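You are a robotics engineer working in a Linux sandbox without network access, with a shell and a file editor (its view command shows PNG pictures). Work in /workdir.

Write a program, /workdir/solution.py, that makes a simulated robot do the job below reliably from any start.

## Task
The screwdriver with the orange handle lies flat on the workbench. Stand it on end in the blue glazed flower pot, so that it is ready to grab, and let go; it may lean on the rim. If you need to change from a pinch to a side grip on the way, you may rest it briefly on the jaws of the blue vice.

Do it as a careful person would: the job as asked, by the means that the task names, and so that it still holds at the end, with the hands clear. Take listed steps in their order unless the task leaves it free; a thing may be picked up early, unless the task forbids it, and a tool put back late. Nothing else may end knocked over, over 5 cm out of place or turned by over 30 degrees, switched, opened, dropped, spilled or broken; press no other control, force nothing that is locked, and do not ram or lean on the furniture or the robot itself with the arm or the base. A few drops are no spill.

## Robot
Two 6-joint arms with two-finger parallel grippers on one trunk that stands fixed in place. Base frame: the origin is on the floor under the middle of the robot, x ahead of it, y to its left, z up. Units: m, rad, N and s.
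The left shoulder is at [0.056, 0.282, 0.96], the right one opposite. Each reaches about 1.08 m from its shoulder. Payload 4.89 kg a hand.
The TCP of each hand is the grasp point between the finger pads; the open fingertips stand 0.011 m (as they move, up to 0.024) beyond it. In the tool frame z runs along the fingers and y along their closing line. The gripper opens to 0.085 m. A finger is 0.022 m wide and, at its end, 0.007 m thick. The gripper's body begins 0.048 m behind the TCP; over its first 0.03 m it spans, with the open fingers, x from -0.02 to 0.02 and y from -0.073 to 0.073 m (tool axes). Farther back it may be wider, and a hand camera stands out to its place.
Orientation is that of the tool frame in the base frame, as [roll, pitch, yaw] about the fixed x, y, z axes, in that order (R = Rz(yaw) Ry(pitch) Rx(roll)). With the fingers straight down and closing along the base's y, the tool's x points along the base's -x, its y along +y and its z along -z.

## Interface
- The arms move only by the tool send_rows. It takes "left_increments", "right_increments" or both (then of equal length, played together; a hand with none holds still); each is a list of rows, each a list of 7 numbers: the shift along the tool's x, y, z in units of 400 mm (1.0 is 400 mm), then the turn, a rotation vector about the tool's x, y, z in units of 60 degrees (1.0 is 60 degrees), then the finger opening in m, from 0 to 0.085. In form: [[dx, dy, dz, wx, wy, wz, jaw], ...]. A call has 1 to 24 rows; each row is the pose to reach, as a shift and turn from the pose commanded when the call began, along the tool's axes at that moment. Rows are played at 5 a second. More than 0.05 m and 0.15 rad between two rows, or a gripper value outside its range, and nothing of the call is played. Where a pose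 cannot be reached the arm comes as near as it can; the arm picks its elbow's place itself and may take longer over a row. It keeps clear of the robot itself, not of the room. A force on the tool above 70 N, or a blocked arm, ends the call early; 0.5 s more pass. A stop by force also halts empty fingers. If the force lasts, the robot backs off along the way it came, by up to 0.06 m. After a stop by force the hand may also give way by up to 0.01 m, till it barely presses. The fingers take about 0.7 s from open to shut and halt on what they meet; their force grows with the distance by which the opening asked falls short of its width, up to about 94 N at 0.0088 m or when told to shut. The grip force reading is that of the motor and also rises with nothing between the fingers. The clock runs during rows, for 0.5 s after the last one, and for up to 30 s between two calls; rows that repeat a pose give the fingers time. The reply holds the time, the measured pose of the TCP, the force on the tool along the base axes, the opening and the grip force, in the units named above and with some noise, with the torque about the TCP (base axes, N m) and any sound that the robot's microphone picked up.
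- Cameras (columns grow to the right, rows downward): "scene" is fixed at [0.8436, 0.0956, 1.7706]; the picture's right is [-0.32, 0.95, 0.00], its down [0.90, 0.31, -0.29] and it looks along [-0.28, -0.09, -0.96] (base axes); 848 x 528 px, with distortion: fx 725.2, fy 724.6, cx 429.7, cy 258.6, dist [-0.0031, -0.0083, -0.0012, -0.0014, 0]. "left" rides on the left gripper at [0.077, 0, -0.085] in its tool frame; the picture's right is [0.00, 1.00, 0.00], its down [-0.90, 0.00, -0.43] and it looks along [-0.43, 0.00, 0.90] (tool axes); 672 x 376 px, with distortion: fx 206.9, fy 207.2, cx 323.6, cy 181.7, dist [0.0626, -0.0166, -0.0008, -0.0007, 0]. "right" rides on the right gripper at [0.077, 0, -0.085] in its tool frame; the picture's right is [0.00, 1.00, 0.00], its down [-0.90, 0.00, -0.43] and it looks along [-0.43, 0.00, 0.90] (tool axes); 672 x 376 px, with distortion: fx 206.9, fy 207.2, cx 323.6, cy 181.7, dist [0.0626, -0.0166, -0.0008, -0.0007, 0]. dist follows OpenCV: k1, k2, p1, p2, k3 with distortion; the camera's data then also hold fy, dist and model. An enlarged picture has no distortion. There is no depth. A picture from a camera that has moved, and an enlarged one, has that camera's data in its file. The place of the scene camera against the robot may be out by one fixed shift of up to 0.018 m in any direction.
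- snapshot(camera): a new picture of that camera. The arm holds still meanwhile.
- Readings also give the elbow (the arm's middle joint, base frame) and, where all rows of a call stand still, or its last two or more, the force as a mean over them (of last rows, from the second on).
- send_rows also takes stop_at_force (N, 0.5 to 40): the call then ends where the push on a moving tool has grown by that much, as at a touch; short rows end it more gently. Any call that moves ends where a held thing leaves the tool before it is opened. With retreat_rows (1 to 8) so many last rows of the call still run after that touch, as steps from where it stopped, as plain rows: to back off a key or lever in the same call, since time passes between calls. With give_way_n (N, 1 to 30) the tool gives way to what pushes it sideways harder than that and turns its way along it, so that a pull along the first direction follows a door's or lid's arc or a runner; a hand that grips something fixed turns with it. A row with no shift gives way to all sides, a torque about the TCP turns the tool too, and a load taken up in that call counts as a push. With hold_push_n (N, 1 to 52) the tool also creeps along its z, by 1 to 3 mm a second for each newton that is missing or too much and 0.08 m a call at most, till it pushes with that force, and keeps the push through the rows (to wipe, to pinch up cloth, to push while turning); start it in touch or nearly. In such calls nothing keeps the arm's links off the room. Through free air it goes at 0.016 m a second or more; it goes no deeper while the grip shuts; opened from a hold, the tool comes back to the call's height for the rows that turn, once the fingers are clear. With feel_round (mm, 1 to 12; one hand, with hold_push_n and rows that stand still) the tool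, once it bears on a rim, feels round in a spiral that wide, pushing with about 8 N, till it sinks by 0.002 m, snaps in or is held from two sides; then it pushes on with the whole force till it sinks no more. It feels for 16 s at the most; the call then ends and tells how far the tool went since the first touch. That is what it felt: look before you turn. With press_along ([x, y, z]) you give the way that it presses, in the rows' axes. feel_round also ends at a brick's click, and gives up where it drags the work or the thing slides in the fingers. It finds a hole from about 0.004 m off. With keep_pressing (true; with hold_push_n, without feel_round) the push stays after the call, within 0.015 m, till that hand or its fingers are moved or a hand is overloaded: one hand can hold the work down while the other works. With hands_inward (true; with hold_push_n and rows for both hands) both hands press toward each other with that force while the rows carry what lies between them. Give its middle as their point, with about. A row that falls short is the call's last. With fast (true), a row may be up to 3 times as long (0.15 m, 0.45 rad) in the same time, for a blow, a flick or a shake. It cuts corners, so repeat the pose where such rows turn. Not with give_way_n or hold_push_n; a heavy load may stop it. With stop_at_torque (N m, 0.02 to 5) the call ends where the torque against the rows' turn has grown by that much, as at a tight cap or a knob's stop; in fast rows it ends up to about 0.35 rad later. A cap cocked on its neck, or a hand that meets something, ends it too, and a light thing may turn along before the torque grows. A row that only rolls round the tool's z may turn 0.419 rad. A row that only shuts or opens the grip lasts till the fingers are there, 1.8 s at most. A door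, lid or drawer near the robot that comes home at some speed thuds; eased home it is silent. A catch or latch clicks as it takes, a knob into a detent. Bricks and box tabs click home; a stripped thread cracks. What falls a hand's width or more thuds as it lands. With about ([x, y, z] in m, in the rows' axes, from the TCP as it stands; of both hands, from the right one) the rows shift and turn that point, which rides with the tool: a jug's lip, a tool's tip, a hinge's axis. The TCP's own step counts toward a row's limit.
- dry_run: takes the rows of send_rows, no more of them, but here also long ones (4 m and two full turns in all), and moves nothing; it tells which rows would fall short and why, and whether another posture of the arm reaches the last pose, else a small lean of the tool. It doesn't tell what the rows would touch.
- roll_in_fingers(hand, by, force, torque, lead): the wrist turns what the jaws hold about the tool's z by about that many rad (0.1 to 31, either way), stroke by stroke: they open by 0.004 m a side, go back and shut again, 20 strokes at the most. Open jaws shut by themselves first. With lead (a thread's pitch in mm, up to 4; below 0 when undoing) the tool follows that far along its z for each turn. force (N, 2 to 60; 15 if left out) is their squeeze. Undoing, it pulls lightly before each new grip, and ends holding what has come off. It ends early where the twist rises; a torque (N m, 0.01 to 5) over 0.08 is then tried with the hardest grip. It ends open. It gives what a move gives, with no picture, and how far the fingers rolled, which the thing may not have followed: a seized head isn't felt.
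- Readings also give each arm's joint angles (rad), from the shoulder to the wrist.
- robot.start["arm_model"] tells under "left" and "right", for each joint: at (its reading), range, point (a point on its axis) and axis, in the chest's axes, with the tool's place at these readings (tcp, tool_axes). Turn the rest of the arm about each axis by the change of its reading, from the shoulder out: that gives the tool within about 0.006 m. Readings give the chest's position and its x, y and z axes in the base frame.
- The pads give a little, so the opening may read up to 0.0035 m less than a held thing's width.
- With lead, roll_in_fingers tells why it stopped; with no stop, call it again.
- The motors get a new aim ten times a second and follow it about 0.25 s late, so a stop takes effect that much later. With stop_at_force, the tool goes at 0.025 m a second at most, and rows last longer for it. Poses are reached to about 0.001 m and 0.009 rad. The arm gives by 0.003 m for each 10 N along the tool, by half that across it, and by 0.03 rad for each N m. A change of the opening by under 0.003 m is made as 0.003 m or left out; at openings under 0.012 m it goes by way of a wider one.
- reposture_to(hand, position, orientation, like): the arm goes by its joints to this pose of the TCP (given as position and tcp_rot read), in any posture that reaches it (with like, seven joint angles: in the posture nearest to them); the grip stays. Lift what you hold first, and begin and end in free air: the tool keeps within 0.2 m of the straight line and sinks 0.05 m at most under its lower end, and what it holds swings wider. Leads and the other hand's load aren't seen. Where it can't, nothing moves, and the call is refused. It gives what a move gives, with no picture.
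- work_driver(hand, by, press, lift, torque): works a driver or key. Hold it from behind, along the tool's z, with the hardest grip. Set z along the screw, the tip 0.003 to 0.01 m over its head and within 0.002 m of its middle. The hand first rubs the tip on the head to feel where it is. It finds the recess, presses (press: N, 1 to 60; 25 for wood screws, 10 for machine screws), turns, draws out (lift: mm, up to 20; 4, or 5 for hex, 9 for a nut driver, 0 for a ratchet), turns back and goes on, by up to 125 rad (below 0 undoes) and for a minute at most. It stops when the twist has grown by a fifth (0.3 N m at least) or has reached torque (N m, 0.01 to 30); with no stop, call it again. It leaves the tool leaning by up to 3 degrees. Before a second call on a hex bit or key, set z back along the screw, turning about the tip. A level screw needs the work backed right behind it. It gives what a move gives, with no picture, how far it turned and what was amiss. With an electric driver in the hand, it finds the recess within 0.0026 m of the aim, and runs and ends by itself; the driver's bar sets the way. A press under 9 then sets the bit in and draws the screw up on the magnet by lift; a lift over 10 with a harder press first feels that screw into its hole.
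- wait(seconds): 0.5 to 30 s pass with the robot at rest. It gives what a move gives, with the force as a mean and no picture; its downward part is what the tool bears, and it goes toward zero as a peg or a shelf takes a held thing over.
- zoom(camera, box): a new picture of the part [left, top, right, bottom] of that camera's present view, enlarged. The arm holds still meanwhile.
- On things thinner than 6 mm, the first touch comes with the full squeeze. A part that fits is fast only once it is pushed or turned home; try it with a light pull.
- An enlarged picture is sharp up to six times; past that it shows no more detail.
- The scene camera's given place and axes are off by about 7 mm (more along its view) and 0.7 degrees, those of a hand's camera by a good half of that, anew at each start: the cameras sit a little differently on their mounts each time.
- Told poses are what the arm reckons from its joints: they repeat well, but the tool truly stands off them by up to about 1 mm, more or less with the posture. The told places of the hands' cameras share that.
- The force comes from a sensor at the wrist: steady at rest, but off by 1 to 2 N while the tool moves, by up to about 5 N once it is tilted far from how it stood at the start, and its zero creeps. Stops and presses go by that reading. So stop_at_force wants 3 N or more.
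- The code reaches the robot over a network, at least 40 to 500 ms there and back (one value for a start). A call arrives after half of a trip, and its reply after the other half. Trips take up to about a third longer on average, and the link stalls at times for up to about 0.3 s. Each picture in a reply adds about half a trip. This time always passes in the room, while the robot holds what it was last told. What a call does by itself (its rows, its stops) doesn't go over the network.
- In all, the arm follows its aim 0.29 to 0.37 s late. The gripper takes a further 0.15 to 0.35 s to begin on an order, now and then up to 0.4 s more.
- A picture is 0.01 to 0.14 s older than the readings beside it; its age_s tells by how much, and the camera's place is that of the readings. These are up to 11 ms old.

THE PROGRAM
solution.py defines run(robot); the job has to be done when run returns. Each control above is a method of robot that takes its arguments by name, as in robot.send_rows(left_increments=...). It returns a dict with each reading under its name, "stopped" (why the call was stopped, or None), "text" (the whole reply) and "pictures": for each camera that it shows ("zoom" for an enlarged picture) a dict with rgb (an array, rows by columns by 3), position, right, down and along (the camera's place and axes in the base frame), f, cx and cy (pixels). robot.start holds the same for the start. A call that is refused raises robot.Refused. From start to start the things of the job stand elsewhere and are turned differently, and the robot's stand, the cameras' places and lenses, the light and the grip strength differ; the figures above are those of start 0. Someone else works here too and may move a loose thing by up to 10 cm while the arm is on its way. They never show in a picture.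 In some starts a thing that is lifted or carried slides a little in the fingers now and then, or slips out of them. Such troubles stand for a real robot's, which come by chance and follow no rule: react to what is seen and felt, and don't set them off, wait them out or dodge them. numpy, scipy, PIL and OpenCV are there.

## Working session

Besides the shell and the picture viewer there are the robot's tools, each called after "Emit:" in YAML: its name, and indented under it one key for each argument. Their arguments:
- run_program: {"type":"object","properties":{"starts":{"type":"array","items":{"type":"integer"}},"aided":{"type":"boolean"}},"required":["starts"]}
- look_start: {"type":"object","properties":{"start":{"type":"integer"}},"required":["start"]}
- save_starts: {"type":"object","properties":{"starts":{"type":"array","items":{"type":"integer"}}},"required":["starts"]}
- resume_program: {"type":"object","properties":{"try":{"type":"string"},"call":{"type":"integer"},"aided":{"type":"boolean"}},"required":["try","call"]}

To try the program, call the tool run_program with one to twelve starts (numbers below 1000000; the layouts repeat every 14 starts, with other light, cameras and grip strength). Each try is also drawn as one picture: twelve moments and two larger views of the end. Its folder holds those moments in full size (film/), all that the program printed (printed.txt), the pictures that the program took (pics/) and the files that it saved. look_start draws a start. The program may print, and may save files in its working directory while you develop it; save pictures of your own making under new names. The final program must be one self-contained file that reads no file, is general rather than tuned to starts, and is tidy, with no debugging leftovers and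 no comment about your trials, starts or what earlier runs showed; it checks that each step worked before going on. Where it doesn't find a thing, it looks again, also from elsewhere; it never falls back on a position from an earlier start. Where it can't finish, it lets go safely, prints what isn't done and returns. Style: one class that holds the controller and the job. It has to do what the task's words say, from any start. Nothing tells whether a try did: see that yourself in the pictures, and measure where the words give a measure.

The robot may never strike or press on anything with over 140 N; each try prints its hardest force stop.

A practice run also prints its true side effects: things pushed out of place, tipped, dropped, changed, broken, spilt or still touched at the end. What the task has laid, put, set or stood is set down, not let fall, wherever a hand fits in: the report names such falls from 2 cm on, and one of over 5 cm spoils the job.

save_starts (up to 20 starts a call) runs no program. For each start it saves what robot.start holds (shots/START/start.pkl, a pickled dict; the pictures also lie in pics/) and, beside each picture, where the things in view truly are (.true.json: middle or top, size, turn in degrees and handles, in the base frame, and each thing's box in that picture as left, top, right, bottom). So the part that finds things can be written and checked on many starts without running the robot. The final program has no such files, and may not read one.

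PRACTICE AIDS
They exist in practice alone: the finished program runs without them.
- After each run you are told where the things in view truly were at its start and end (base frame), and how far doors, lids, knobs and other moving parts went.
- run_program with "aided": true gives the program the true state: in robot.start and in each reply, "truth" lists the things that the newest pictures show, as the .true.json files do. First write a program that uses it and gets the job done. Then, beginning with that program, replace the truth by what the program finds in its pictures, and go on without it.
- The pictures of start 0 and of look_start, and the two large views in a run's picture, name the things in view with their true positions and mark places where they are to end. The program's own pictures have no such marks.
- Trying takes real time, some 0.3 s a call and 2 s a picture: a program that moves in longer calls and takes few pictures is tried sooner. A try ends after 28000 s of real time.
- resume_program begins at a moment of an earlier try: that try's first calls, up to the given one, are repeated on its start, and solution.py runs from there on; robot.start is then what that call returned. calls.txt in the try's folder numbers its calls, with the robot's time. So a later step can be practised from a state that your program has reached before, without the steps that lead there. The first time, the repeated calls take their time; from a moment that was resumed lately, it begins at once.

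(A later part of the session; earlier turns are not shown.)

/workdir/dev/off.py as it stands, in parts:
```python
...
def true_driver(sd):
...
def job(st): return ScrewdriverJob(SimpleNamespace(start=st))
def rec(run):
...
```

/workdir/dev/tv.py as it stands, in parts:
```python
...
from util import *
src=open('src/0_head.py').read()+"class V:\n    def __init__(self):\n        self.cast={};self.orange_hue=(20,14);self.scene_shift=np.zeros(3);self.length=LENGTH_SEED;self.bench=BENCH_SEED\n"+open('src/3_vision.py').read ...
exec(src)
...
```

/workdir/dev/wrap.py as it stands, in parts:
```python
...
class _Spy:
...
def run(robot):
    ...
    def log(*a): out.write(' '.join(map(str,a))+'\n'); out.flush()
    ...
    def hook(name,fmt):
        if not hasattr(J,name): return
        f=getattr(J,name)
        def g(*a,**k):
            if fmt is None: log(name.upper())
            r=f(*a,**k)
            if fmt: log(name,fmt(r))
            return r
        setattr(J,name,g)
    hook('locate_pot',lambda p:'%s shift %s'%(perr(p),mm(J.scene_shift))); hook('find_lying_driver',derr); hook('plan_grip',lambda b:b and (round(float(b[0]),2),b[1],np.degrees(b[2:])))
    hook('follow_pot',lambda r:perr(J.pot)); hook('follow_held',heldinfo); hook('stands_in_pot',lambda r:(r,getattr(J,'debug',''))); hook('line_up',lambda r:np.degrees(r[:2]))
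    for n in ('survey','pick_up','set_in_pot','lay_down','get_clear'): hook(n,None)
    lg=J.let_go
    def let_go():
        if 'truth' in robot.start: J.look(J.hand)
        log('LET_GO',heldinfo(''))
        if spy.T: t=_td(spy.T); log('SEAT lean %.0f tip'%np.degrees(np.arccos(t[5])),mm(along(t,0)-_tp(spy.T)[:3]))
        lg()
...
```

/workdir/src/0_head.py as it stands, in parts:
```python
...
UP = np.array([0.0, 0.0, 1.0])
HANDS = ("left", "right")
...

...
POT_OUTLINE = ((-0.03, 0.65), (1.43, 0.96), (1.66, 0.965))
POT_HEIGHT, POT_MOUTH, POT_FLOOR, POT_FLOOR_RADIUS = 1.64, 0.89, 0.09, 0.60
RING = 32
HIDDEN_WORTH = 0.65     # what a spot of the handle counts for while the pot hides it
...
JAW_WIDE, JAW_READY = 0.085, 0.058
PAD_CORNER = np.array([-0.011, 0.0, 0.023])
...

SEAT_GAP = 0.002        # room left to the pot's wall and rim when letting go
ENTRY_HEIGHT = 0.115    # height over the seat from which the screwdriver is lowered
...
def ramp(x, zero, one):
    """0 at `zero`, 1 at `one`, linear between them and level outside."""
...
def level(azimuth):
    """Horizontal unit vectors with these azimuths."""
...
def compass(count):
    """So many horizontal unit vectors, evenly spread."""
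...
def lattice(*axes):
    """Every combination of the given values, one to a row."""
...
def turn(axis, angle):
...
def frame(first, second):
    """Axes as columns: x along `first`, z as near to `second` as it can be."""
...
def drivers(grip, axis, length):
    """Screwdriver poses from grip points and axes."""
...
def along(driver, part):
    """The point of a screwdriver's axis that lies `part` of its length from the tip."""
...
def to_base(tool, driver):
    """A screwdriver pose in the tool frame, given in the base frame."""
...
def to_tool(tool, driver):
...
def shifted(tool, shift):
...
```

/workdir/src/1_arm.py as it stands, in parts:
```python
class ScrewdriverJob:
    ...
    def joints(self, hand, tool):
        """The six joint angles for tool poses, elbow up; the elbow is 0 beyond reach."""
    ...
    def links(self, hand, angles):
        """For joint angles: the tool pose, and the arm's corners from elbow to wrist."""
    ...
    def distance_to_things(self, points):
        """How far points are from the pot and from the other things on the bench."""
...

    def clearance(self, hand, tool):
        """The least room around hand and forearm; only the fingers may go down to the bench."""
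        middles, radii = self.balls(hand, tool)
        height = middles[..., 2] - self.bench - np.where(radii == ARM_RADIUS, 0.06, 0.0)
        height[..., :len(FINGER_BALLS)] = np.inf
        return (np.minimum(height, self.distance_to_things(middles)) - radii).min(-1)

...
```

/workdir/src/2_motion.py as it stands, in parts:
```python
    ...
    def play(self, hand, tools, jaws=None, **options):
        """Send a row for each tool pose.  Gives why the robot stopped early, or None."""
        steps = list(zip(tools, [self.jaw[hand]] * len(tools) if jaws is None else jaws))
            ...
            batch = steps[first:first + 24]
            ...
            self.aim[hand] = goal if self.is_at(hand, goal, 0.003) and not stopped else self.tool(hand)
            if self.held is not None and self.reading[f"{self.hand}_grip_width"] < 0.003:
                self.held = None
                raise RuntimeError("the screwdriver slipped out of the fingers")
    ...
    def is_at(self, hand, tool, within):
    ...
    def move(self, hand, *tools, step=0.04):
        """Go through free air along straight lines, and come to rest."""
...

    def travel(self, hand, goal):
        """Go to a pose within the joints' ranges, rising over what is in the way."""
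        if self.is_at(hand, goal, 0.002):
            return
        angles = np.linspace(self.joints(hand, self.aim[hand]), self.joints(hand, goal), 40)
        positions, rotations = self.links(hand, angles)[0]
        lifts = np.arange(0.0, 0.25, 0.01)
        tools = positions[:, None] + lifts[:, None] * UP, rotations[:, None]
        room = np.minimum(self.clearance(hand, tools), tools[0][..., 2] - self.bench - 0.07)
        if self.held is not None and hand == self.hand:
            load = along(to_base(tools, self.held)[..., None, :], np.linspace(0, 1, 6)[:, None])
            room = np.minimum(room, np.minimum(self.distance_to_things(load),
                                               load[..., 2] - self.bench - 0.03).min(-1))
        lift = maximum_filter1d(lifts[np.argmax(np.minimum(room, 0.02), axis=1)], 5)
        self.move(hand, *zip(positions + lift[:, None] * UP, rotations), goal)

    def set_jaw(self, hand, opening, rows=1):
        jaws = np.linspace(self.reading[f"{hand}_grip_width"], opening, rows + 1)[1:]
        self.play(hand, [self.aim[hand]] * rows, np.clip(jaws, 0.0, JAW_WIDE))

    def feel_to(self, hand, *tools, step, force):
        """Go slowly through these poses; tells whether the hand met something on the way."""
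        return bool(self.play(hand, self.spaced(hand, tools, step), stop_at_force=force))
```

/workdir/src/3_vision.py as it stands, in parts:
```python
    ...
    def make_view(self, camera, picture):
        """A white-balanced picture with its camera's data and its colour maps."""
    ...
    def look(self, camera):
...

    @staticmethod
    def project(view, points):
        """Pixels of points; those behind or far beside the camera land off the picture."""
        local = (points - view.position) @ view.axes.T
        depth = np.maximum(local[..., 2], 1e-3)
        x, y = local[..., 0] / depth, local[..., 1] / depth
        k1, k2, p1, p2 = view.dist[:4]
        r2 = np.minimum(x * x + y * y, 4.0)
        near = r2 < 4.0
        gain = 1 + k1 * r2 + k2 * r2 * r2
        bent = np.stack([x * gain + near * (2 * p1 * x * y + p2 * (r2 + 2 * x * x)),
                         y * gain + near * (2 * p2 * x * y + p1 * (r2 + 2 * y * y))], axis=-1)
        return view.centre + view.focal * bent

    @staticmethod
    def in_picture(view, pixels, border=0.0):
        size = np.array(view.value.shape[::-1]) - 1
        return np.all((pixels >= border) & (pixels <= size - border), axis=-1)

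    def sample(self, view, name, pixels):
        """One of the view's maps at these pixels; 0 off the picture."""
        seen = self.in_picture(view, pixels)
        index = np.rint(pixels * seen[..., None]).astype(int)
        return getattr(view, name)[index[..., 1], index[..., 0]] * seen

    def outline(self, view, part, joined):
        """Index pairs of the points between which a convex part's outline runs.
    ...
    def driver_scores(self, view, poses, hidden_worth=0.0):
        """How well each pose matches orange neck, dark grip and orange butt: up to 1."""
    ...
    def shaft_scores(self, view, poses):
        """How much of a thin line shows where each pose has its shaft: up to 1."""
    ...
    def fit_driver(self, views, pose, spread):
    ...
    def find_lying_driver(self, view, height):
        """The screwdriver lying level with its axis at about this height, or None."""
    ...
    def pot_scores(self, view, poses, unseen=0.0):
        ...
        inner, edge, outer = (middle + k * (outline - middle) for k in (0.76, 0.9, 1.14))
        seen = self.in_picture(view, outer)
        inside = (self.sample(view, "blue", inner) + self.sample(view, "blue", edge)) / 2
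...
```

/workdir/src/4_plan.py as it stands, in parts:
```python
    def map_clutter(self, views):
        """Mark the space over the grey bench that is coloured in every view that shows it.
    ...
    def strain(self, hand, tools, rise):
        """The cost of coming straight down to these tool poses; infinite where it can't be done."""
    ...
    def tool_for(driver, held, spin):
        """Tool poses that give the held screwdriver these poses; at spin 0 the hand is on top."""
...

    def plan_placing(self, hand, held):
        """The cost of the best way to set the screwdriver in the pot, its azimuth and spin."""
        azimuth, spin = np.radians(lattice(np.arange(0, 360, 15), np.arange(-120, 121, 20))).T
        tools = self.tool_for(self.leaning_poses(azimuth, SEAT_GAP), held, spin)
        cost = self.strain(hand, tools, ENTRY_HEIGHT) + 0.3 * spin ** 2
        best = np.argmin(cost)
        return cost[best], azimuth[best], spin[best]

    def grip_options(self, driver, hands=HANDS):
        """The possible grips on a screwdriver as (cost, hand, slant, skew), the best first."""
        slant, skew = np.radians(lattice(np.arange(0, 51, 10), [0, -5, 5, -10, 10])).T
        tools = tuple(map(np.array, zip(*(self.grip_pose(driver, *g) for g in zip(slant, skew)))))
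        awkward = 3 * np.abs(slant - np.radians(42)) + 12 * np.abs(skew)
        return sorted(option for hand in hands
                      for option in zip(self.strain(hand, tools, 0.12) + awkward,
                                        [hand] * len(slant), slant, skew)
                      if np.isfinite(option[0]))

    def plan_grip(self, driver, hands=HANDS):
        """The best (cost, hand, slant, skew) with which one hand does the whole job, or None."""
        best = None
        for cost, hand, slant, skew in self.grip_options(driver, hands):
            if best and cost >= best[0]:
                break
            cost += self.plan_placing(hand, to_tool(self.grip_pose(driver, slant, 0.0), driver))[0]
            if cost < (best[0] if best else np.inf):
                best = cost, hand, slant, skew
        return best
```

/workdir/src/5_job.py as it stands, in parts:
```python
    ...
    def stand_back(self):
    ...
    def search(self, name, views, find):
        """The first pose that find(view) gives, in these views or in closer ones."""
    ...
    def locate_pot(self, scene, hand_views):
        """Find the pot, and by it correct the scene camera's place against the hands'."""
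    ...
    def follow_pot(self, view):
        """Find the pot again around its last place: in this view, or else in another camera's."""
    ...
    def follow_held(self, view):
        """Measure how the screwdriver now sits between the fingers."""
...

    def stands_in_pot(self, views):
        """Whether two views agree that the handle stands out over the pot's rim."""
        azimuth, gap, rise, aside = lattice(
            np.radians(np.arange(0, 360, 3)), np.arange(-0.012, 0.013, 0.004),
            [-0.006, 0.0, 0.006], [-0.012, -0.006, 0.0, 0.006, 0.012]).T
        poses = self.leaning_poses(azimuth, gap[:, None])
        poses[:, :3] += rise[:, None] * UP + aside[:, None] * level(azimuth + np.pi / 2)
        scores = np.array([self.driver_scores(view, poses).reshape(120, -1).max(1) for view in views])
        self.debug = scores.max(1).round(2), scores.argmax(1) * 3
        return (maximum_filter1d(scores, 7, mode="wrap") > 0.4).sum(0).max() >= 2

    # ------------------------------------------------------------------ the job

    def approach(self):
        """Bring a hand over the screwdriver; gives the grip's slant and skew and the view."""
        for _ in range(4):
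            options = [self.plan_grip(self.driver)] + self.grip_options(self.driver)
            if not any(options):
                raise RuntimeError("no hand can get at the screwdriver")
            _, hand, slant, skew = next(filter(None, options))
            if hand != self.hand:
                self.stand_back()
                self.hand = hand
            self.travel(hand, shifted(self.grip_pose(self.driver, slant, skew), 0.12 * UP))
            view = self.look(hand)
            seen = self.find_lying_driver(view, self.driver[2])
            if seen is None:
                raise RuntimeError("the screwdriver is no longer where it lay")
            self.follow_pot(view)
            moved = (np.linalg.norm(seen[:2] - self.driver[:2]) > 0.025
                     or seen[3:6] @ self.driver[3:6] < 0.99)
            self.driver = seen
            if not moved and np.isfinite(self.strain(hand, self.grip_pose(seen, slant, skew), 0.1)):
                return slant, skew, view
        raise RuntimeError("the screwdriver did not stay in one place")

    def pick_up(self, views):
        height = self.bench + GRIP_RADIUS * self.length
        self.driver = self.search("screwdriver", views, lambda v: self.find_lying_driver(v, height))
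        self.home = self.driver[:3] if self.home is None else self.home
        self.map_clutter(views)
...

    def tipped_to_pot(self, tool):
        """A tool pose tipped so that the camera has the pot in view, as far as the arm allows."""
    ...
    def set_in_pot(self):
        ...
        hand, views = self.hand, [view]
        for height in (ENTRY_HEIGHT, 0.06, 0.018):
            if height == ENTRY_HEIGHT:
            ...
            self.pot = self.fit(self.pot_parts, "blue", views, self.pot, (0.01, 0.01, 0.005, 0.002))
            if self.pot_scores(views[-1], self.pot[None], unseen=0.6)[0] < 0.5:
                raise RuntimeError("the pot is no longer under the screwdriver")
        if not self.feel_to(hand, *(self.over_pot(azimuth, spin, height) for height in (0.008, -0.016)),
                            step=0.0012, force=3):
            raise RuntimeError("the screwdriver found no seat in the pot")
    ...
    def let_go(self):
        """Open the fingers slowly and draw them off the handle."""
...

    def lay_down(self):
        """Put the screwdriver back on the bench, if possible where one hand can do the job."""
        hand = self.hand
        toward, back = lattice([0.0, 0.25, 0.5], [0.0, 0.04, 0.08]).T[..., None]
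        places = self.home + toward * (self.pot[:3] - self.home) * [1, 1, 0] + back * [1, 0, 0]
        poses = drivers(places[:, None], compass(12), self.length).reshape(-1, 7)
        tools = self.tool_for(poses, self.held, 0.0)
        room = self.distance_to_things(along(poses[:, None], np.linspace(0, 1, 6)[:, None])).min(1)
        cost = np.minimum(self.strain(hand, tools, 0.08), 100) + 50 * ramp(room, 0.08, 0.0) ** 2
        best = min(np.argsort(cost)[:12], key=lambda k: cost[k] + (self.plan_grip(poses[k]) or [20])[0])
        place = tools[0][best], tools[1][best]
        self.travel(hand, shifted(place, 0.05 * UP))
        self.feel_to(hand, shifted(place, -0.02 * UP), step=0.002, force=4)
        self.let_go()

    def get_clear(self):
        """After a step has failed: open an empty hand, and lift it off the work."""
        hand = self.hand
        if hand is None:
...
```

```bash
cd /workdir && cat > dev/ed.py <<'E'
def sub(p,a,b):
    p='/workdir/src/'+p; s=open(p).read(); assert a in s,(p,a); open(p,'w').write(s.replace(a,b))
def between(p,a,b,new):
    p='/workdir/src/'+p; s=open(p).read(); i=s.index(a); j=s.index(b,i) if b else len(s); open(p,'w').write(s[:i]+new+s[j:])
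E
cd dev; python3 - <<'E'
from ed import *
sub('0_head.py','GRIP_AT, GRIP_RADIUS, NECK_RADIUS, TIP_RADIUS = 0.78, 0.078, 0.06, 0.012','GRIP_AT, GRIP_RADIUS, SHAFT_RADIUS = 0.78, 0.078, 0.016')
sub('0_head.py','POT_HEIGHT, POT_MOUTH, POT_FLOOR, POT_FLOOR_RADIUS = 1.64, 0.89, 0.09, 0.60','POT_HEIGHT, POT_MOUTH, POT_FLOOR = 1.64, 0.89, 0.05')
between('0_head.py','SEAT_GAP =','ROUNDS','''SEAT_BACK = 0.25        # how far beyond the pot's middle the tip is set, in rim radii
SEAT_GAP = 0.003        # room left between handle and rim when letting go
ENTRY_HEIGHT = 0.118    # height over the seat from which the screwdriver is lowered
''')
sub('3_vision.py','seen = self.in_picture(view, outer)','seen = self.in_picture(view, inner) & self.in_picture(view, outer)')
sub('2_motion.py','''            if self.held is not None and self.reading[f"{self.hand}_grip_width"] < 0.003:
''','''            if self.held is not None and (self.reading[f"{self.hand}_grip_width"] < 0.001
                                          or "left the tool" in (stopped or "")):
''')
between('2_motion.py','    def travel(','    def set_jaw','''    def travel(self, hand, goal):
        """Go to a pose within the joints' ranges, rising over what is in the way.

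        The screwdriver is carried low and at an easy pace.
        """
        if self.is_at(hand, goal, 0.002):
            return
        loaded = self.held is not None and hand == self.hand
        angles = np.linspace(self.joints(hand, self.aim[hand]), self.joints(hand, goal), 40)
        positions, rotations = self.links(hand, angles)[0]
        lifts = np.arange(-0.1 if loaded else 0.0, 0.25, 0.01)
        tools = positions[:, None] + lifts[:, None] * UP, rotations[:, None]
        room = np.minimum(self.clearance(hand, tools),
                          tools[0][..., 2] - self.bench - (0.025 if loaded else 0.07))
        if loaded:
            room = np.minimum(room, self.room_around(to_base(tools, self.held)))
        needed = positions[:, 2] + lifts[np.argmax(np.minimum(room, 0.02), axis=1)]
        needed[[0, -1]] = positions[[0, -1], 2]
        apart = np.linalg.norm(positions[:, None, :2] - positions[:, :2], axis=-1)
        apart += 0.1 * np.abs(angles[:, None] - angles).max(-1)
        positions[:, 2] = (needed - apart).max(1)
        self.move(hand, *zip(positions[1:-1], rotations[1:-1]), goal, step=0.028 if loaded else 0.04)

''')
sub('1_arm.py','''    def clearance(self''','''    def room_around(self, driver, lying=False):
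        """The least room around a screwdriver at these poses; unless it lies, also under it."""
        parts = np.linspace(0, 1, 7)
        points = along(driver[..., None, :], parts[:, None])
        room = self.distance_to_things(points)
        if not lying:
            room = np.minimum(room, points[..., 2] - self.bench)
        return room.min(-1) - GRIP_RADIUS * self.length

    def clearance(self''')
between('4_plan.py','    @staticmethod\n    def grip_pose','    @staticmethod\n    def tool_for','''    @staticmethod
    def grip_pose(driver, part, slant, skew):
        """The tool pose that takes a lying screwdriver `part` of its length from the tip.

        The fingers are turned by `skew` about the upright; at 0 they slant toward the tip.
        """
        square = frame(-driver[3:6], -UP) @ turn(UP, skew)
        rotation = square @ turn([0, 1, 0], slant)
        depth = GRIP_RADIUS * driver[6] - 0.002
        corner = along(driver, part) + square @ [PAD_CORNER[0] * ramp(slant, 0.7, 0.0), 0.0, depth]
        return corner - rotation @ PAD_CORNER, rotation

    def hold_of(self, driver, part, slant, skew):
        """The screwdriver in the tool frame, once the fingers of this grip have squared it."""
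        return to_tool(self.grip_pose(driver, part, slant, np.pi * round(skew / np.pi)), driver)

    def leaning_poses(self, azimuth, back=SEAT_BACK, gap=SEAT_GAP):
        """The screwdriver leaning in the pot toward these azimuths, `gap` off the rim."""
        radius, toward = self.pot[3], level(azimuth)
        run, rise = (back + POT_MOUTH) * radius - gap, (POT_HEIGHT - POT_FLOOR) * radius
        lean = np.arctan2(run, rise) - np.arcsin(GRIP_RADIUS * self.length / np.hypot(run, rise))
        axis = np.cos(lean) * UP + np.sin(lean) * toward
        tip = self.pot[:3] + radius * (POT_FLOOR * UP - back * toward)
        return drivers(tip + GRIP_AT * self.length * axis, axis, self.length)

''')
between('4_plan.py','    def plan_placing',None,'''    def plan_placing(self, hand, held):
        """The cost of the best way to set the screwdriver in the pot, its azimuth and spin.

        The handle should rather lean over the bench than toward its edge.
        """
        azimuth, spin = np.radians(lattice(np.arange(0, 360, 15), np.arange(-120, 121, 20))).T
        if np.linalg.norm(held[:3]) > 0.05 or held[3] > 0:
            return np.inf, 0.0, 0.0
        tools = self.tool_for(self.leaning_poses(azimuth), held, spin)
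        cost = (self.strain(hand, tools, ENTRY_HEIGHT) + 0.3 * spin ** 2
                + 0.8 * ramp(np.cos(azimuth), 0.7, -1.0))
        best = np.argmin(cost)
        return cost[best], azimuth[best], spin[best]

    def grip_options(self, driver, grips, costs):
        """Those of the grips that a hand can make, as (cost, hand, grip), the best first."""
        tools = tuple(map(np.array, zip(*(self.grip_pose(driver, *grip) for grip in grips))))
        return sorted((cost, hand, tuple(grip)) for hand in HANDS
                      for cost, grip in zip(self.strain(hand, tools, 0.12) + costs, grips)
                      if np.isfinite(cost))

    def plan_grip(self, driver):
        """The best (cost, hand, grip) with which one hand does the whole job, or None."""
        grips = lattice([GRIP_AT], np.radians(np.arange(0, 51, 10)), np.radians(np.arange(-10, 11, 5)))
        awkward = 3 * np.abs(grips[:, 1] - np.radians(42)) + 12 * np.abs(grips[:, 2])
        best, least = None, np.inf
        for cost, hand, grip in self.grip_options(driver, grips, awkward):
            if cost >= least:
                break
            cost += self.plan_placing(hand, self.hold_of(driver, *grip))[0]
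            if cost < least:
                best, least = (cost, hand, grip), cost
        return best

    def plan_fetching(self, driver):
        """The best (cost, hand, grip) just to get the screwdriver out of an awkward place."""
        grips = lattice([0.15, 0.28, 0.4, GRIP_AT, 0.88], np.radians([0, 15, 30, 45]), [0.0, np.pi])
        on_shaft = grips[:, 0] < 0.5
        awkward = 3 * np.abs(grips[:, 0] - GRIP_AT) + grips[:, 1] + (on_shaft == (grips[:, 2] == 0))
        options = self.grip_options(driver, grips, awkward)
        if not options:
            raise RuntimeError("no hand can get at the screwdriver")
        return options[0]

''')
between('5_job.py','    def stands_in_pot','    def tipped_to_pot','''    def stands_in_pot(self, views):
        """Whether two views agree that the handle stands out over the pot's rim."""
        azimuth, back, gap, aside = lattice(
            np.radians(np.arange(0, 360, 3)), np.arange(0.3, 1.0, 0.15),
            np.arange(-0.012, 0.009, 0.004), np.arange(-0.012, 0.013, 0.006)).T
        poses = self.leaning_poses(azimuth, back[:, None], gap[:, None])
        poses[:, :3] += aside[:, None] * level(azimuth + np.pi / 2)
        scores = np.array([self.driver_scores(view, poses).reshape(120, -1).max(1) for view in views])
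        self.debug = scores.max(1).round(2), scores.argmax(1) * 3
        return (maximum_filter1d(scores, 11, mode="wrap") > 0.4).sum(0).max() >= 2

    # ------------------------------------------------------------------ the job

    def approach(self):
        """Bring a hand over the screwdriver; gives the grip and the view from there."""
        for _ in range(4):
            _, hand, grip = self.plan_grip(self.driver) or self.plan_fetching(self.driver)
            if hand != self.hand:
                self.stand_back()
                self.hand = hand
            self.travel(hand, shifted(self.grip_pose(self.driver, *grip), 0.12 * UP))
            view = self.look(hand)
            seen = self.find_lying_driver(view, self.driver[2])
            if seen is None:
                raise RuntimeError("the screwdriver is no longer where it lay")
            self.follow_pot(view)
            moved = (np.linalg.norm(seen[:2] - self.driver[:2]) > 0.025
                     or seen[3:6] @ self.driver[3:6] < 0.99)
            self.driver = seen
            if not moved and np.isfinite(self.strain(hand, self.grip_pose(seen, *grip), 0.1)):
                return grip, view
        raise RuntimeError("the screwdriver did not stay in one place")

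    def reach_down(self, grip, view):
        """Lower the open fingers around the screwdriver, measuring it on the way."""
        hand, views = self.hand, [view]
        self.jaw[hand] = JAW_READY
        for height in (0.045, 0.01):
            goal = shifted(self.grip_pose(self.driver, *grip), height * UP)
            if height > 0.03:
                self.move(hand, goal, step=0.025)
            elif self.feel_to(hand, goal, step=0.005, force=5):
                raise RuntimeError("the fingers met something over the screwdriver")
            if grip[0] < 0.5:
                continue
            views.append(self.look(hand))
            self.driver = self.fit_driver(views, self.driver, (0.01, 0.01, 0.015, 0.1, 0.1, 1e-4, 0.01))
            if self.driver_scores(views[-1], self.driver[None], HIDDEN_WORTH)[0] < 0.3:
                raise RuntimeError("the screwdriver is no longer under the hand")
        tool = self.grip_pose(self.driver, *grip)
        if self.feel_to(hand, shifted(tool, 0.008 * UP), shifted(tool, -0.016 * UP), step=0.002, force=4):
            tool[0][2] = self.tool(hand)[0][2] + 0.004 * np.cos(grip[1]) + 0.0015
        self.move(hand, tool)

    def pick_up(self, views):
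        height = self.bench + GRIP_RADIUS * self.length
        self.driver = self.search("screwdriver", views, lambda v: self.find_lying_driver(v, height))
        self.home = self.driver[:3] if self.home is None else self.home
        self.map_clutter(views)
        grip, view = self.approach()
        self.reach_down(grip, view)
        hand, self.length = self.hand, self.driver[6]
        self.set_jaw(hand, 0.0, rows=6)
        self.set_jaw(hand, 0.0)
        width = 2 * self.length * (SHAFT_RADIUS if grip[0] < 0.5 else GRIP_RADIUS)
        if not max(width - 0.008, 0.001) < self.reading[f"{hand}_grip_width"] < width + 0.008:
            raise RuntimeError("the fingers did not shut on the screwdriver")
        self.held = self.hold_of(self.driver, *grip)
        self.lift_off()
        self.follow_held(self.look(hand))

    def lift_off(self):
        """Raise the screwdriver a little, away from its neighbours and from the bench's edge."""
        hand, tool = self.hand, self.aim[self.hand]
        shifts = np.vstack([reach * compass(12) for reach in (0.0, 0.02, 0.04)]) + 0.025 * UP
        tools = tool[0] + shifts, np.tile(tool[1], (len(shifts), 1, 1))
        room = self.room_around(to_base(tools, self.held), lying=True)
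        cost = self.strain(hand, tools, 0.0) + 10 * ramp(room, 0.03, -0.03) - 10 * shifts[:, 0]
        self.move(hand, shifted(tool, 0.008 * UP), shifted(tool, shifts[np.argmin(cost)]), step=0.015)

    def over_pot(self, azimuth, spin, height):
        """The tool pose with the screwdriver this high over its seat."""
        return shifted(self.tool_for(self.leaning_poses(azimuth), self.held, spin), height * UP)

''')
sub('5_job.py','unseen=0.6)[0] < 0.5','unseen=0.6)[0] < 0.42')
sub('5_job.py','(0.008, -0.016)),\n                            step=0.0012','(0.012, -0.02)),\n                            step=0.0015')
sub('5_job.py','(ENTRY_HEIGHT, 0.06, 0.018)','(ENTRY_HEIGHT, 0.06, 0.022)')
between('5_job.py','    def lay_down','    def get_clear','''    def lay_down(self):
        """Put the screwdriver back on the bench, if possible where one hand can do the job."""
        hand = self.hand
        toward, inward = lattice([0.0, 0.25, 0.5], [0.0, 0.04, 0.08, 0.12]).T[..., None]
        places = self.home + toward * (self.pot[:3] - self.home) * [1, 1, 0] + inward * [1, 0, 0]
        poses = drivers(places, compass(12)[:, None], self.length)
        tools = self.tool_for(poses, self.held, 0.0)
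        costs = (np.minimum(self.strain(hand, tools, 0.08), 100)
                 + 50 * ramp(self.room_around(poses, lying=True), 0.06, -0.01) ** 2
                 - poses[..., 3:6] @ self.aim[hand][1] @ self.held[3:6])
        spots = [(cost.min(), pose[np.argmin(cost)]) for cost, pose in zip(costs, poses)]
        _, pose = min(spots, key=lambda spot: spot[0] + (self.plan_grip(spot[1]) or [20])[0])
        place = self.tool_for(pose, self.held, 0.0)
        self.travel(hand, shifted(place, 0.03 * UP))
        self.feel_to(hand, shifted(place, -0.02 * UP), step=0.0025, force=4)
        self.let_go()

''')
sub('../dev/wrap.py',"hook('plan_grip',lambda b:b and (round(float(b[0]),2),b[1],np.degrees(b[2:])))","[hook(n,lambda b:b and (round(float(b[0]),2),b[1],float(b[2][0]),np.degrees(b[2][1:]))) for n in ('plan_grip','plan_fetching')]")
E
cd ..; ./mk.sh dev; cat > dev/sum.sh <<'E'
#!/bin/bash
for d in $(ls -d /workdir/runs/$1_start* | sort -V); do echo "== $(basename $d)"; grep -E 'MOVED|SEAT|END|left the tool|stands_in_pot \(np.True|line_up|plan_|PRINT [SN]|LAY' $d/log.txt | sed -e 's/cross screwdriver/sd/; s/, dtype=float32//; s/array//g; s/stands_in_pot (np.True_,/ok/; s/PRINT Starting over//' | awk '/^LAY/{l=12;print;next} l>0&&/^plan_grip/{l--;next} /^SEAT/{s=1;print;next} s&&/^MOVED sd/{s=0;next} {print}' | uniq | cut -c1-130 | head -${2:-14} | tr '\n' ';' | tr -s ' '; echo; done
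E
chmod +x dev/sum.sh; cd dev; python3 - <<'E'
from off import *
D=rec('011_start8'); J=job(D['start'])
for r in D['rec'][:3]: J.make_view(r['cam'],r['pic'])
V=[J.make_view(r['cam'],r['pic']) for r in D['rec'][8:15]]; J.pot=J.locate_pot(V[0],V[1:3]); J.bench=J.pot[2]; t=true_driver(D['rec'][10]['T']['cross screwdriver'])
for v in V:
    t0=time.time(); d=J.find_lying_driver(v,J.bench+.015); print(v.camera,time.time()-t0,None if d is None else (d-t,J.driver_scores(v,d[None],.65),J.shaft_scores(v,d[None])))
J.driver=t; J.map_clutter(V[:3]); print(J.plan_grip(t),J.plan_fetching(t))
E
```

```text
scene 0.0672605037689209 (array([ 0.015, -0.011, -0.003,  1.299, -1.519, -0.   , -0.005]), array([0.599], dtype=float32), array([1.], dtype=float32))
left 0.30707764625549316 None
right 0.32619142532348633 (array([ 0.007, -0.003, -0.002,  0.003,  0.003,  0.   , -0.006]), array([0.572], dtype=float32), array([0.349], dtype=float32))
left 0.3428189754486084 (array([ 0.005,  0.005, -0.002,  0.057,  0.048, -0.   , -0.005]), array([0.398], dtype=float32), array([1.], dtype=float32))
right 0.3471109867095947 (array([ 0.012, -0.012, -0.003,  1.434, -1.388, -0.   , -0.009]), array([0.65], dtype=float32), array([1.], dtype=float32))
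left 0.11832332611083984 (array([ 0.   ,  0.001, -0.002, -0.008, -0.008, -0.   , -0.001]), array([0.502], dtype=float32), array([0.562], dtype=float32))
right 0.32354092597961426 (array([ 0.002, -0.011, -0.002, -0.095, -0.099, -0.   , -0.005]), array([0.65], dtype=float32), array([1.], dtype=float32))
None (np.float64(2.68000295557606), 'left', (np.float64(0.28), np.float64(0.0), np.float64(3.141592653589793)))
```

```bash
cd /workdir && ls && wc -l src/*.py && cat src/0_head.py src/1_arm.py src/2_motion.py
```

```text
__pycache__
dev
mk.sh
mont.py
my
pics
runs
shots
solution.py
src
src_bak1
start0
tools_show.py
  128 src/0_head.py
  115 src/1_arm.py
   81 src/2_motion.py
  261 src/3_vision.py
  123 src/4_plan.py
  259 src/5_job.py
  967 total
"""Stand the orange-handled screwdriver in the blue flower pot, handle up.

The handle is taken with a slanted grip, so that one hand can turn the screwdriver
upright.  It is set down the way it comes to rest: the tip at the edge of the pot's
floor and the handle on the opposite rim.

A screwdriver pose is [grip point (3), axis from tip to butt (3), length].
A pot pose is [middle of its foot (3), outer radius of its rim].
A tool pose is a pair (position, rotation matrix).
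"""
from types import SimpleNamespace

import cv2
import numpy as np
from scipy.ndimage import gaussian_filter1d, map_coordinates, maximum_filter1d
from scipy.spatial import cKDTree
from scipy.spatial.transform import Rotation, Slerp

UP = np.array([0.0, 0.0, 1.0])
HANDS = ("left", "right")
SIDE = {"left": -1.0, "right": 1.0}

# Rough sizes and the area searched.  They only seed the fits, which measure them.
BENCH_SEED, LENGTH_SEED, RADIUS_SEED = 0.88, 0.197, 0.056
SEARCH_X, SEARCH_Y = (0.58, 1.25), (-0.75, 0.75)

# The orange ends of the handle in parts of the screwdriver's length, as (distance from
# the tip, radius).  Each begins at its seam with the dark grip.
NECK = ((0.6, 0.058), (0.559, 0.061), (0.535, 0.061), (0.517, 0.053), (0.509, 0.038))
BUTT = ((0.92, 0.08), (0.949, 0.08), (0.974, 0.073), (0.991, 0.05), (1.0, 0.018))
GRIP_AT, GRIP_RADIUS, SHAFT_RADIUS = 0.78, 0.078, 0.016

# The pot in parts of its rim's radius: (height, radius).
POT_OUTLINE = ((-0.03, 0.65), (1.43, 0.96), (1.66, 0.965))
POT_HEIGHT, POT_MOUTH, POT_FLOOR = 1.64, 0.89, 0.05
RING = 32
HIDDEN_WORTH = 0.65     # what a spot of the handle counts for while the pot hides it

# The gripper: openings, the lower corner of a shut finger's pad, and balls (x, y, z, radius)
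# that cover the fingers and the rest of the hand, all in the tool frame.
JAW_WIDE, JAW_READY = 0.085, 0.058
PAD_CORNER = np.array([-0.011, 0.0, 0.023])
FINGER_BALLS = [(0.0, side * y, z, r) for side in (-1, 1) for y, z, r in
                ((0.031, 0.006, 0.012), (0.036, -0.022, 0.015), (0.044, -0.055, 0.021))]
HAND_BALLS = np.array(
    FINGER_BALLS + [(0.0, 0.0, z, 0.042) for z in (-0.115, -0.155, -0.195, -0.235, -0.27)]
    + [(x, side * 0.02, z, 0.022) for side in (-1, 1) for x, z in ((0.0, -0.08), (-0.036, -0.1))]
    + [(0.079, 0.0, -0.097, 0.021)])
CAMERA_PLACE = np.array([0.077, 0.0, -0.085])
ARM_RADIUS = 0.046

SEAT_BACK = 0.25        # how far beyond the pot's middle the tip is set, in rim radii
SEAT_GAP = 0.003        # room left between handle and rim when letting go
ENTRY_HEIGHT = 0.118    # height over the seat from which the screwdriver is lowered
ROUNDS = 10


def unit(v):
    return v / np.maximum(np.linalg.norm(v, axis=-1, keepdims=True), 1e-9)


def dot(a, b):
    return np.sum(a * b, axis=-1)


def ramp(x, zero, one):
    """0 at `zero`, 1 at `one`, linear between them and level outside."""
    return np.clip((x - zero) / (one - zero), 0.0, 1.0)


def level(azimuth):
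    """Horizontal unit vectors with these azimuths."""
    return np.stack([np.cos(azimuth), np.sin(azimuth), np.zeros_like(azimuth)], axis=-1)


def compass(count):
    """So many horizontal unit vectors, evenly spread."""
    return level(np.arange(count) * 2 * np.pi / count)


def lattice(*axes):
    """Every combination of the given values, one to a row."""
    return np.stack(np.meshgrid(*axes, indexing="ij"), axis=-1).reshape(-1, len(axes))


def turn(axis, angle):
    return Rotation.from_rotvec(np.asarray(axis) * np.asarray(angle)[..., None]).as_matrix()


def rings(origin, axis, size, profile, reference):
    """Points on a body of revolution; `reference` is any direction across its axis."""
    across = unit(np.cross(axis, reference))
    circle = compass(RING) @ np.array([across, np.cross(axis, across), axis])
    return np.concatenate([origin + size * (at * axis + r * circle) for at, r in profile])


def frame(first, second):
    """Axes as columns: x along `first`, z as near to `second` as it can be."""
    y = unit(np.cross(second, first))
    return np.stack(np.broadcast_arrays(first, y, np.cross(first, y)), axis=-1)


def drivers(grip, axis, length):
    """Screwdriver poses from grip points and axes."""
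    grip, axis = np.broadcast_arrays(grip, axis)
    return np.concatenate([grip, axis, np.full(grip.shape[:-1] + (1,), length)], axis=-1)


def along(driver, part):
    """The point of a screwdriver's axis that lies `part` of its length from the tip."""
    return driver[..., :3] + (part - GRIP_AT) * driver[..., 6:] * driver[..., 3:6]


def to_base(tool, driver):
    """A screwdriver pose in the tool frame, given in the base frame."""
    position, rotation = tool
    return drivers(position + rotation @ driver[:3], rotation @ driver[3:6], driver[6])


def to_tool(tool, driver):
    position, rotation = tool
    return drivers((driver[:3] - position) @ rotation, driver[3:6] @ rotation, driver[6])


def shifted(tool, shift):
    return tool[0] + shift, tool[1]


class ScrewdriverJob:
    """The controller and the job.  A step that fails raises RuntimeError with the reason."""

    def __init__(self, robot):
        self.robot = robot
        self.reading = robot.start
        self.arms = {hand: self.measure_arm(robot.start["arm_model"][hand]) for hand in HANDS}
        self.aim = {hand: self.tool(hand) for hand in HANDS}
        self.jaw = {hand: JAW_WIDE for hand in HANDS}
        self.cast = {}                      # each camera's colour cast
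        self.scene_shift = np.zeros(3)      # correction of the scene camera's place
        self.bench = BENCH_SEED
        self.length = LENGTH_SEED
        self.pot = None
        self.driver = None                  # the screwdriver where it last lay
        self.home = None                    # the place where its handle was first seen
        self.held = None                    # the screwdriver in the tool frame, while held
        self.hand = None                    # the hand at work
        self.clutter = cKDTree(np.empty((0, 3)))    # points on the other things on the bench

    # ------------------------------------------------------------------ arm geometry

    def measure_arm(self, model):
        point, axis = np.array(model["point"]), np.array(model["axis"])
        return SimpleNamespace(
            shoulder=point[0] + self.robot.start["chest position"],
            upper=np.linalg.norm(np.cross(point[3] - point[1], axis[1])),
            fore=np.linalg.norm(np.cross(point[4] - point[3], axis[1])),
            inset=abs((point[5] - point[0]) @ axis[1]),
            wrist=abs((point[6] - point[5]) @ axis[5]),
            hand=abs((model["tcp"] - point[5]) @ axis[6]),
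            limits=np.delete(model["range"], 2, axis=0))

    def joints(self, hand, tool):
        """The six joint angles for tool poses, elbow up; the elbow is 0 beyond reach."""
        arm, side = self.arms[hand], SIDE[hand]
        position, rotation = tool
        x, y, z = np.moveaxis(rotation, -1, 0)
        wrist = position - arm.hand * z - arm.shoulder
        out = np.maximum(np.hypot(wrist[..., 0], wrist[..., 1]), arm.inset)
        heading = np.arctan2(wrist[..., 1], wrist[..., 0]) - np.arcsin(side * arm.inset / out)
        ahead, aside = level(heading), level(heading + np.pi / 2)
        link = unit(np.cross(z, aside))
        end = wrist - arm.wrist * link
        run, rise = dot(end, ahead), end[..., 2]
        elbow = np.arccos(np.clip((run ** 2 + rise ** 2 - arm.upper ** 2 - arm.fore ** 2)
                                  / (2 * arm.upper * arm.fore), -1, 1))
        lift = np.arctan2(run, rise) - np.arctan2(arm.fore * np.sin(elbow),
                                                  arm.upper + arm.fore * np.cos(elbow))
        return np.stack([side * heading, lift, elbow,
                         lift + elbow + np.arctan2(link[..., 2], dot(link, ahead)),
                         np.arccos(np.clip(side * dot(z, aside), -1, 1)),
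                         side * np.arctan2(dot(y, link), -dot(x, link))], axis=-1)

    def links(self, hand, angles):
        """For joint angles: the tool pose, and the arm's corners from elbow to wrist."""
        arm, side = self.arms[hand], SIDE[hand]
        ahead, aside = level(side * angles[..., 0]), level(side * angles[..., 0] + np.pi / 2)
        lift, bend, pitch, swing, roll = np.moveaxis(angles[..., 1:, None], -2, 0)
        elbow = arm.shoulder + arm.upper * (np.sin(lift) * ahead + np.cos(lift) * UP)
        end = elbow + arm.fore * (np.sin(lift + bend) * ahead + np.cos(lift + bend) * UP)
        link = np.cos(pitch - lift - bend) * ahead + np.sin(pitch - lift - bend) * UP
        corner = end + side * arm.inset * aside
        wrist = corner + arm.wrist * link
        z = side * np.cos(swing) * aside + np.sin(swing) * np.cross(aside, link)
        x = np.sin(side * roll) * np.cross(link, z) - np.cos(roll) * link
        return (wrist + arm.hand * z, frame(x, z)), np.stack([elbow, end, corner, wrist], axis=-2)

    def balls(self, hand, tool):
        """Middles and radii of balls that cover hand and forearm at these tool poses."""
        position, rotation = tool
        corners = self.links(hand, self.joints(hand, tool))[1]
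        middles = [position[..., None, :] + HAND_BALLS[:, :3] @ np.swapaxes(rotation, -1, -2)]
        for k, parts in enumerate((np.linspace(0.3, 1, 6), np.linspace(-0.12, 1, 4), (-0.15, 0.5))):
            start, end = corners[..., k:k + 1, :], corners[..., k + 1:k + 2, :]
            middles.append(start + np.array(parts)[:, None] * (end - start))
        middles = np.concatenate(middles, axis=-2)
        radii = np.full(middles.shape[-2], ARM_RADIUS)
        radii[:len(HAND_BALLS)] = HAND_BALLS[:, 3]
        return middles, radii

    def distance_to_things(self, points):
        """How far points are from the pot and from the other things on the bench."""
        distance = np.minimum(self.clutter.query(points, distance_upper_bound=0.12)[0], 0.2)
        if self.pot is not None:
            height = (points[..., 2] - self.pot[2]) / self.pot[3]
            radius = self.pot[3] * np.interp(height, *np.transpose(POT_OUTLINE))
            out = np.linalg.norm(points[..., :2] - self.pot[:2], axis=-1) - radius
            over = (height - POT_HEIGHT) * self.pot[3]
            distance = np.minimum(distance, np.where((out > 0) & (over > 0), np.hypot(out, over),
                                                     np.maximum(out, over)))
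        return distance

    def room_around(self, driver, lying=False):
        """The least room around a screwdriver at these poses; unless it lies, also under it."""
        parts = np.linspace(0, 1, 7)
        points = along(driver[..., None, :], parts[:, None])
        room = self.distance_to_things(points)
        if not lying:
            room = np.minimum(room, points[..., 2] - self.bench)
        return room.min(-1) - GRIP_RADIUS * self.length

    def clearance(self, hand, tool):
        """The least room around hand and forearm; only the fingers may go down to the bench."""
        middles, radii = self.balls(hand, tool)
        height = middles[..., 2] - self.bench - np.where(radii == ARM_RADIUS, 0.06, 0.0)
        height[..., :len(FINGER_BALLS)] = np.inf
        return (np.minimum(height, self.distance_to_things(middles)) - radii).min(-1)

    def lookout(self, hand):
        """The tool pose at which a hand waits, out of the way and with the bench in view."""
        inward = level(np.array(0.3 * SIDE[hand]))
        return (self.arms[hand].shoulder + [0.46, 0.0, 0.29],
                frame(-inward, -UP) @ turn([0, 1, 0], -0.55))

    # ------------------------------------------------------------------ motion

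    def tool(self, hand):
        return (np.array(self.reading[f"{hand}_position"]),
                Rotation.from_euler("xyz", self.reading[f"{hand}_tcp_rot"]).as_matrix())

    def play(self, hand, tools, jaws=None, **options):
        """Send a row for each tool pose.  Gives why the robot stopped early, or None."""
        steps = list(zip(tools, [self.jaw[hand]] * len(tools) if jaws is None else jaws))
        for first in range(0, len(steps), 24):
            batch = steps[first:first + 24]
            origin, axes = self.aim[hand]
            rows = [np.concatenate([(position - origin) @ axes / 0.4,
                                    Rotation.from_matrix(axes.T @ rotation).as_rotvec() * 3 / np.pi,
                                    [jaw]]).tolist() for (position, rotation), jaw in batch]
            self.reading = self.robot.send_rows(**{f"{hand}_increments": rows}, **options)
            goal, self.jaw[hand] = batch[-1]
            stopped = self.reading["stopped"]
            self.aim[hand] = goal if self.is_at(hand, goal, 0.003) and not stopped else self.tool(hand)
            if self.held is not None and (self.reading[f"{self.hand}_grip_width"] < 0.001
                                          or "left the tool" in (stopped or "")):
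                self.held = None
                raise RuntimeError("the screwdriver slipped out of the fingers")
            if stopped:
                return stopped
        return None

    def is_at(self, hand, tool, within):
        position, rotation = self.tool(hand)
        return max(np.linalg.norm(position - tool[0]),
                   0.2 * Rotation.from_matrix(rotation.T @ tool[1]).magnitude()) < within

    def spaced(self, hand, tools, step):
        """Poses at most `step` apart that lead from the present aim through the given ones."""
        positions = np.array([tool[0] for tool in [self.aim[hand], *tools]])
        turns = Rotation.from_matrix([tool[1] for tool in [self.aim[hand], *tools]])
        rows = np.maximum(np.linalg.norm(np.diff(positions, axis=0), axis=1) / step,
                          (turns[:-1].inv() * turns[1:]).magnitude() / min(0.14, 6 * step))
        rows = np.concatenate([[0.0], np.cumsum(rows + 1e-6)])
        wanted = np.linspace(0, rows[-1], int(np.ceil(rows[-1])) + 1)[1:]
        return list(zip(np.transpose([np.interp(wanted, rows, p) for p in positions.T]),
                        Slerp(rows, turns)(wanted).as_matrix()))

    def move(self, hand, *tools, step=0.04):
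        """Go through free air along straight lines, and come to rest."""
        path = self.spaced(hand, tools, step)
        stopped = self.play(hand, path + path[-1:])
        if stopped or not self.is_at(hand, tools[-1], 0.012):
            raise RuntimeError(f"the {hand} hand did not arrive ({stopped or 'it fell short'})")

    def travel(self, hand, goal):
        """Go to a pose within the joints' ranges, rising over what is in the way.

        The screwdriver is carried low and at an easy pace.
        """
        if self.is_at(hand, goal, 0.002):
            return
        loaded = self.held is not None and hand == self.hand
        angles = np.linspace(self.joints(hand, self.aim[hand]), self.joints(hand, goal), 40)
        positions, rotations = self.links(hand, angles)[0]
        lifts = np.arange(-0.1 if loaded else 0.0, 0.25, 0.01)
        tools = positions[:, None] + lifts[:, None] * UP, rotations[:, None]
        room = np.minimum(self.clearance(hand, tools),
                          tools[0][..., 2] - self.bench - (0.025 if loaded else 0.07))
        if loaded:
            room = np.minimum(room, self.room_around(to_base(tools, self.held)))
        needed = positions[:, 2] + lifts[np.argmax(np.minimum(room, 0.02), axis=1)]
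        needed[[0, -1]] = positions[[0, -1], 2]
        apart = np.linalg.norm(positions[:, None, :2] - positions[:, :2], axis=-1)
        apart += 0.1 * np.abs(angles[:, None] - angles).max(-1)
        positions[:, 2] = (needed - apart).max(1)
        self.move(hand, *zip(positions[1:-1], rotations[1:-1]), goal, step=0.028 if loaded else 0.04)

    def set_jaw(self, hand, opening, rows=1):
        jaws = np.linspace(self.reading[f"{hand}_grip_width"], opening, rows + 1)[1:]
        self.play(hand, [self.aim[hand]] * rows, np.clip(jaws, 0.0, JAW_WIDE))

    def feel_to(self, hand, *tools, step, force):
        """Go slowly through these poses; tells whether the hand met something on the way."""
        return bool(self.play(hand, self.spaced(hand, tools, step), stop_at_force=force))
```

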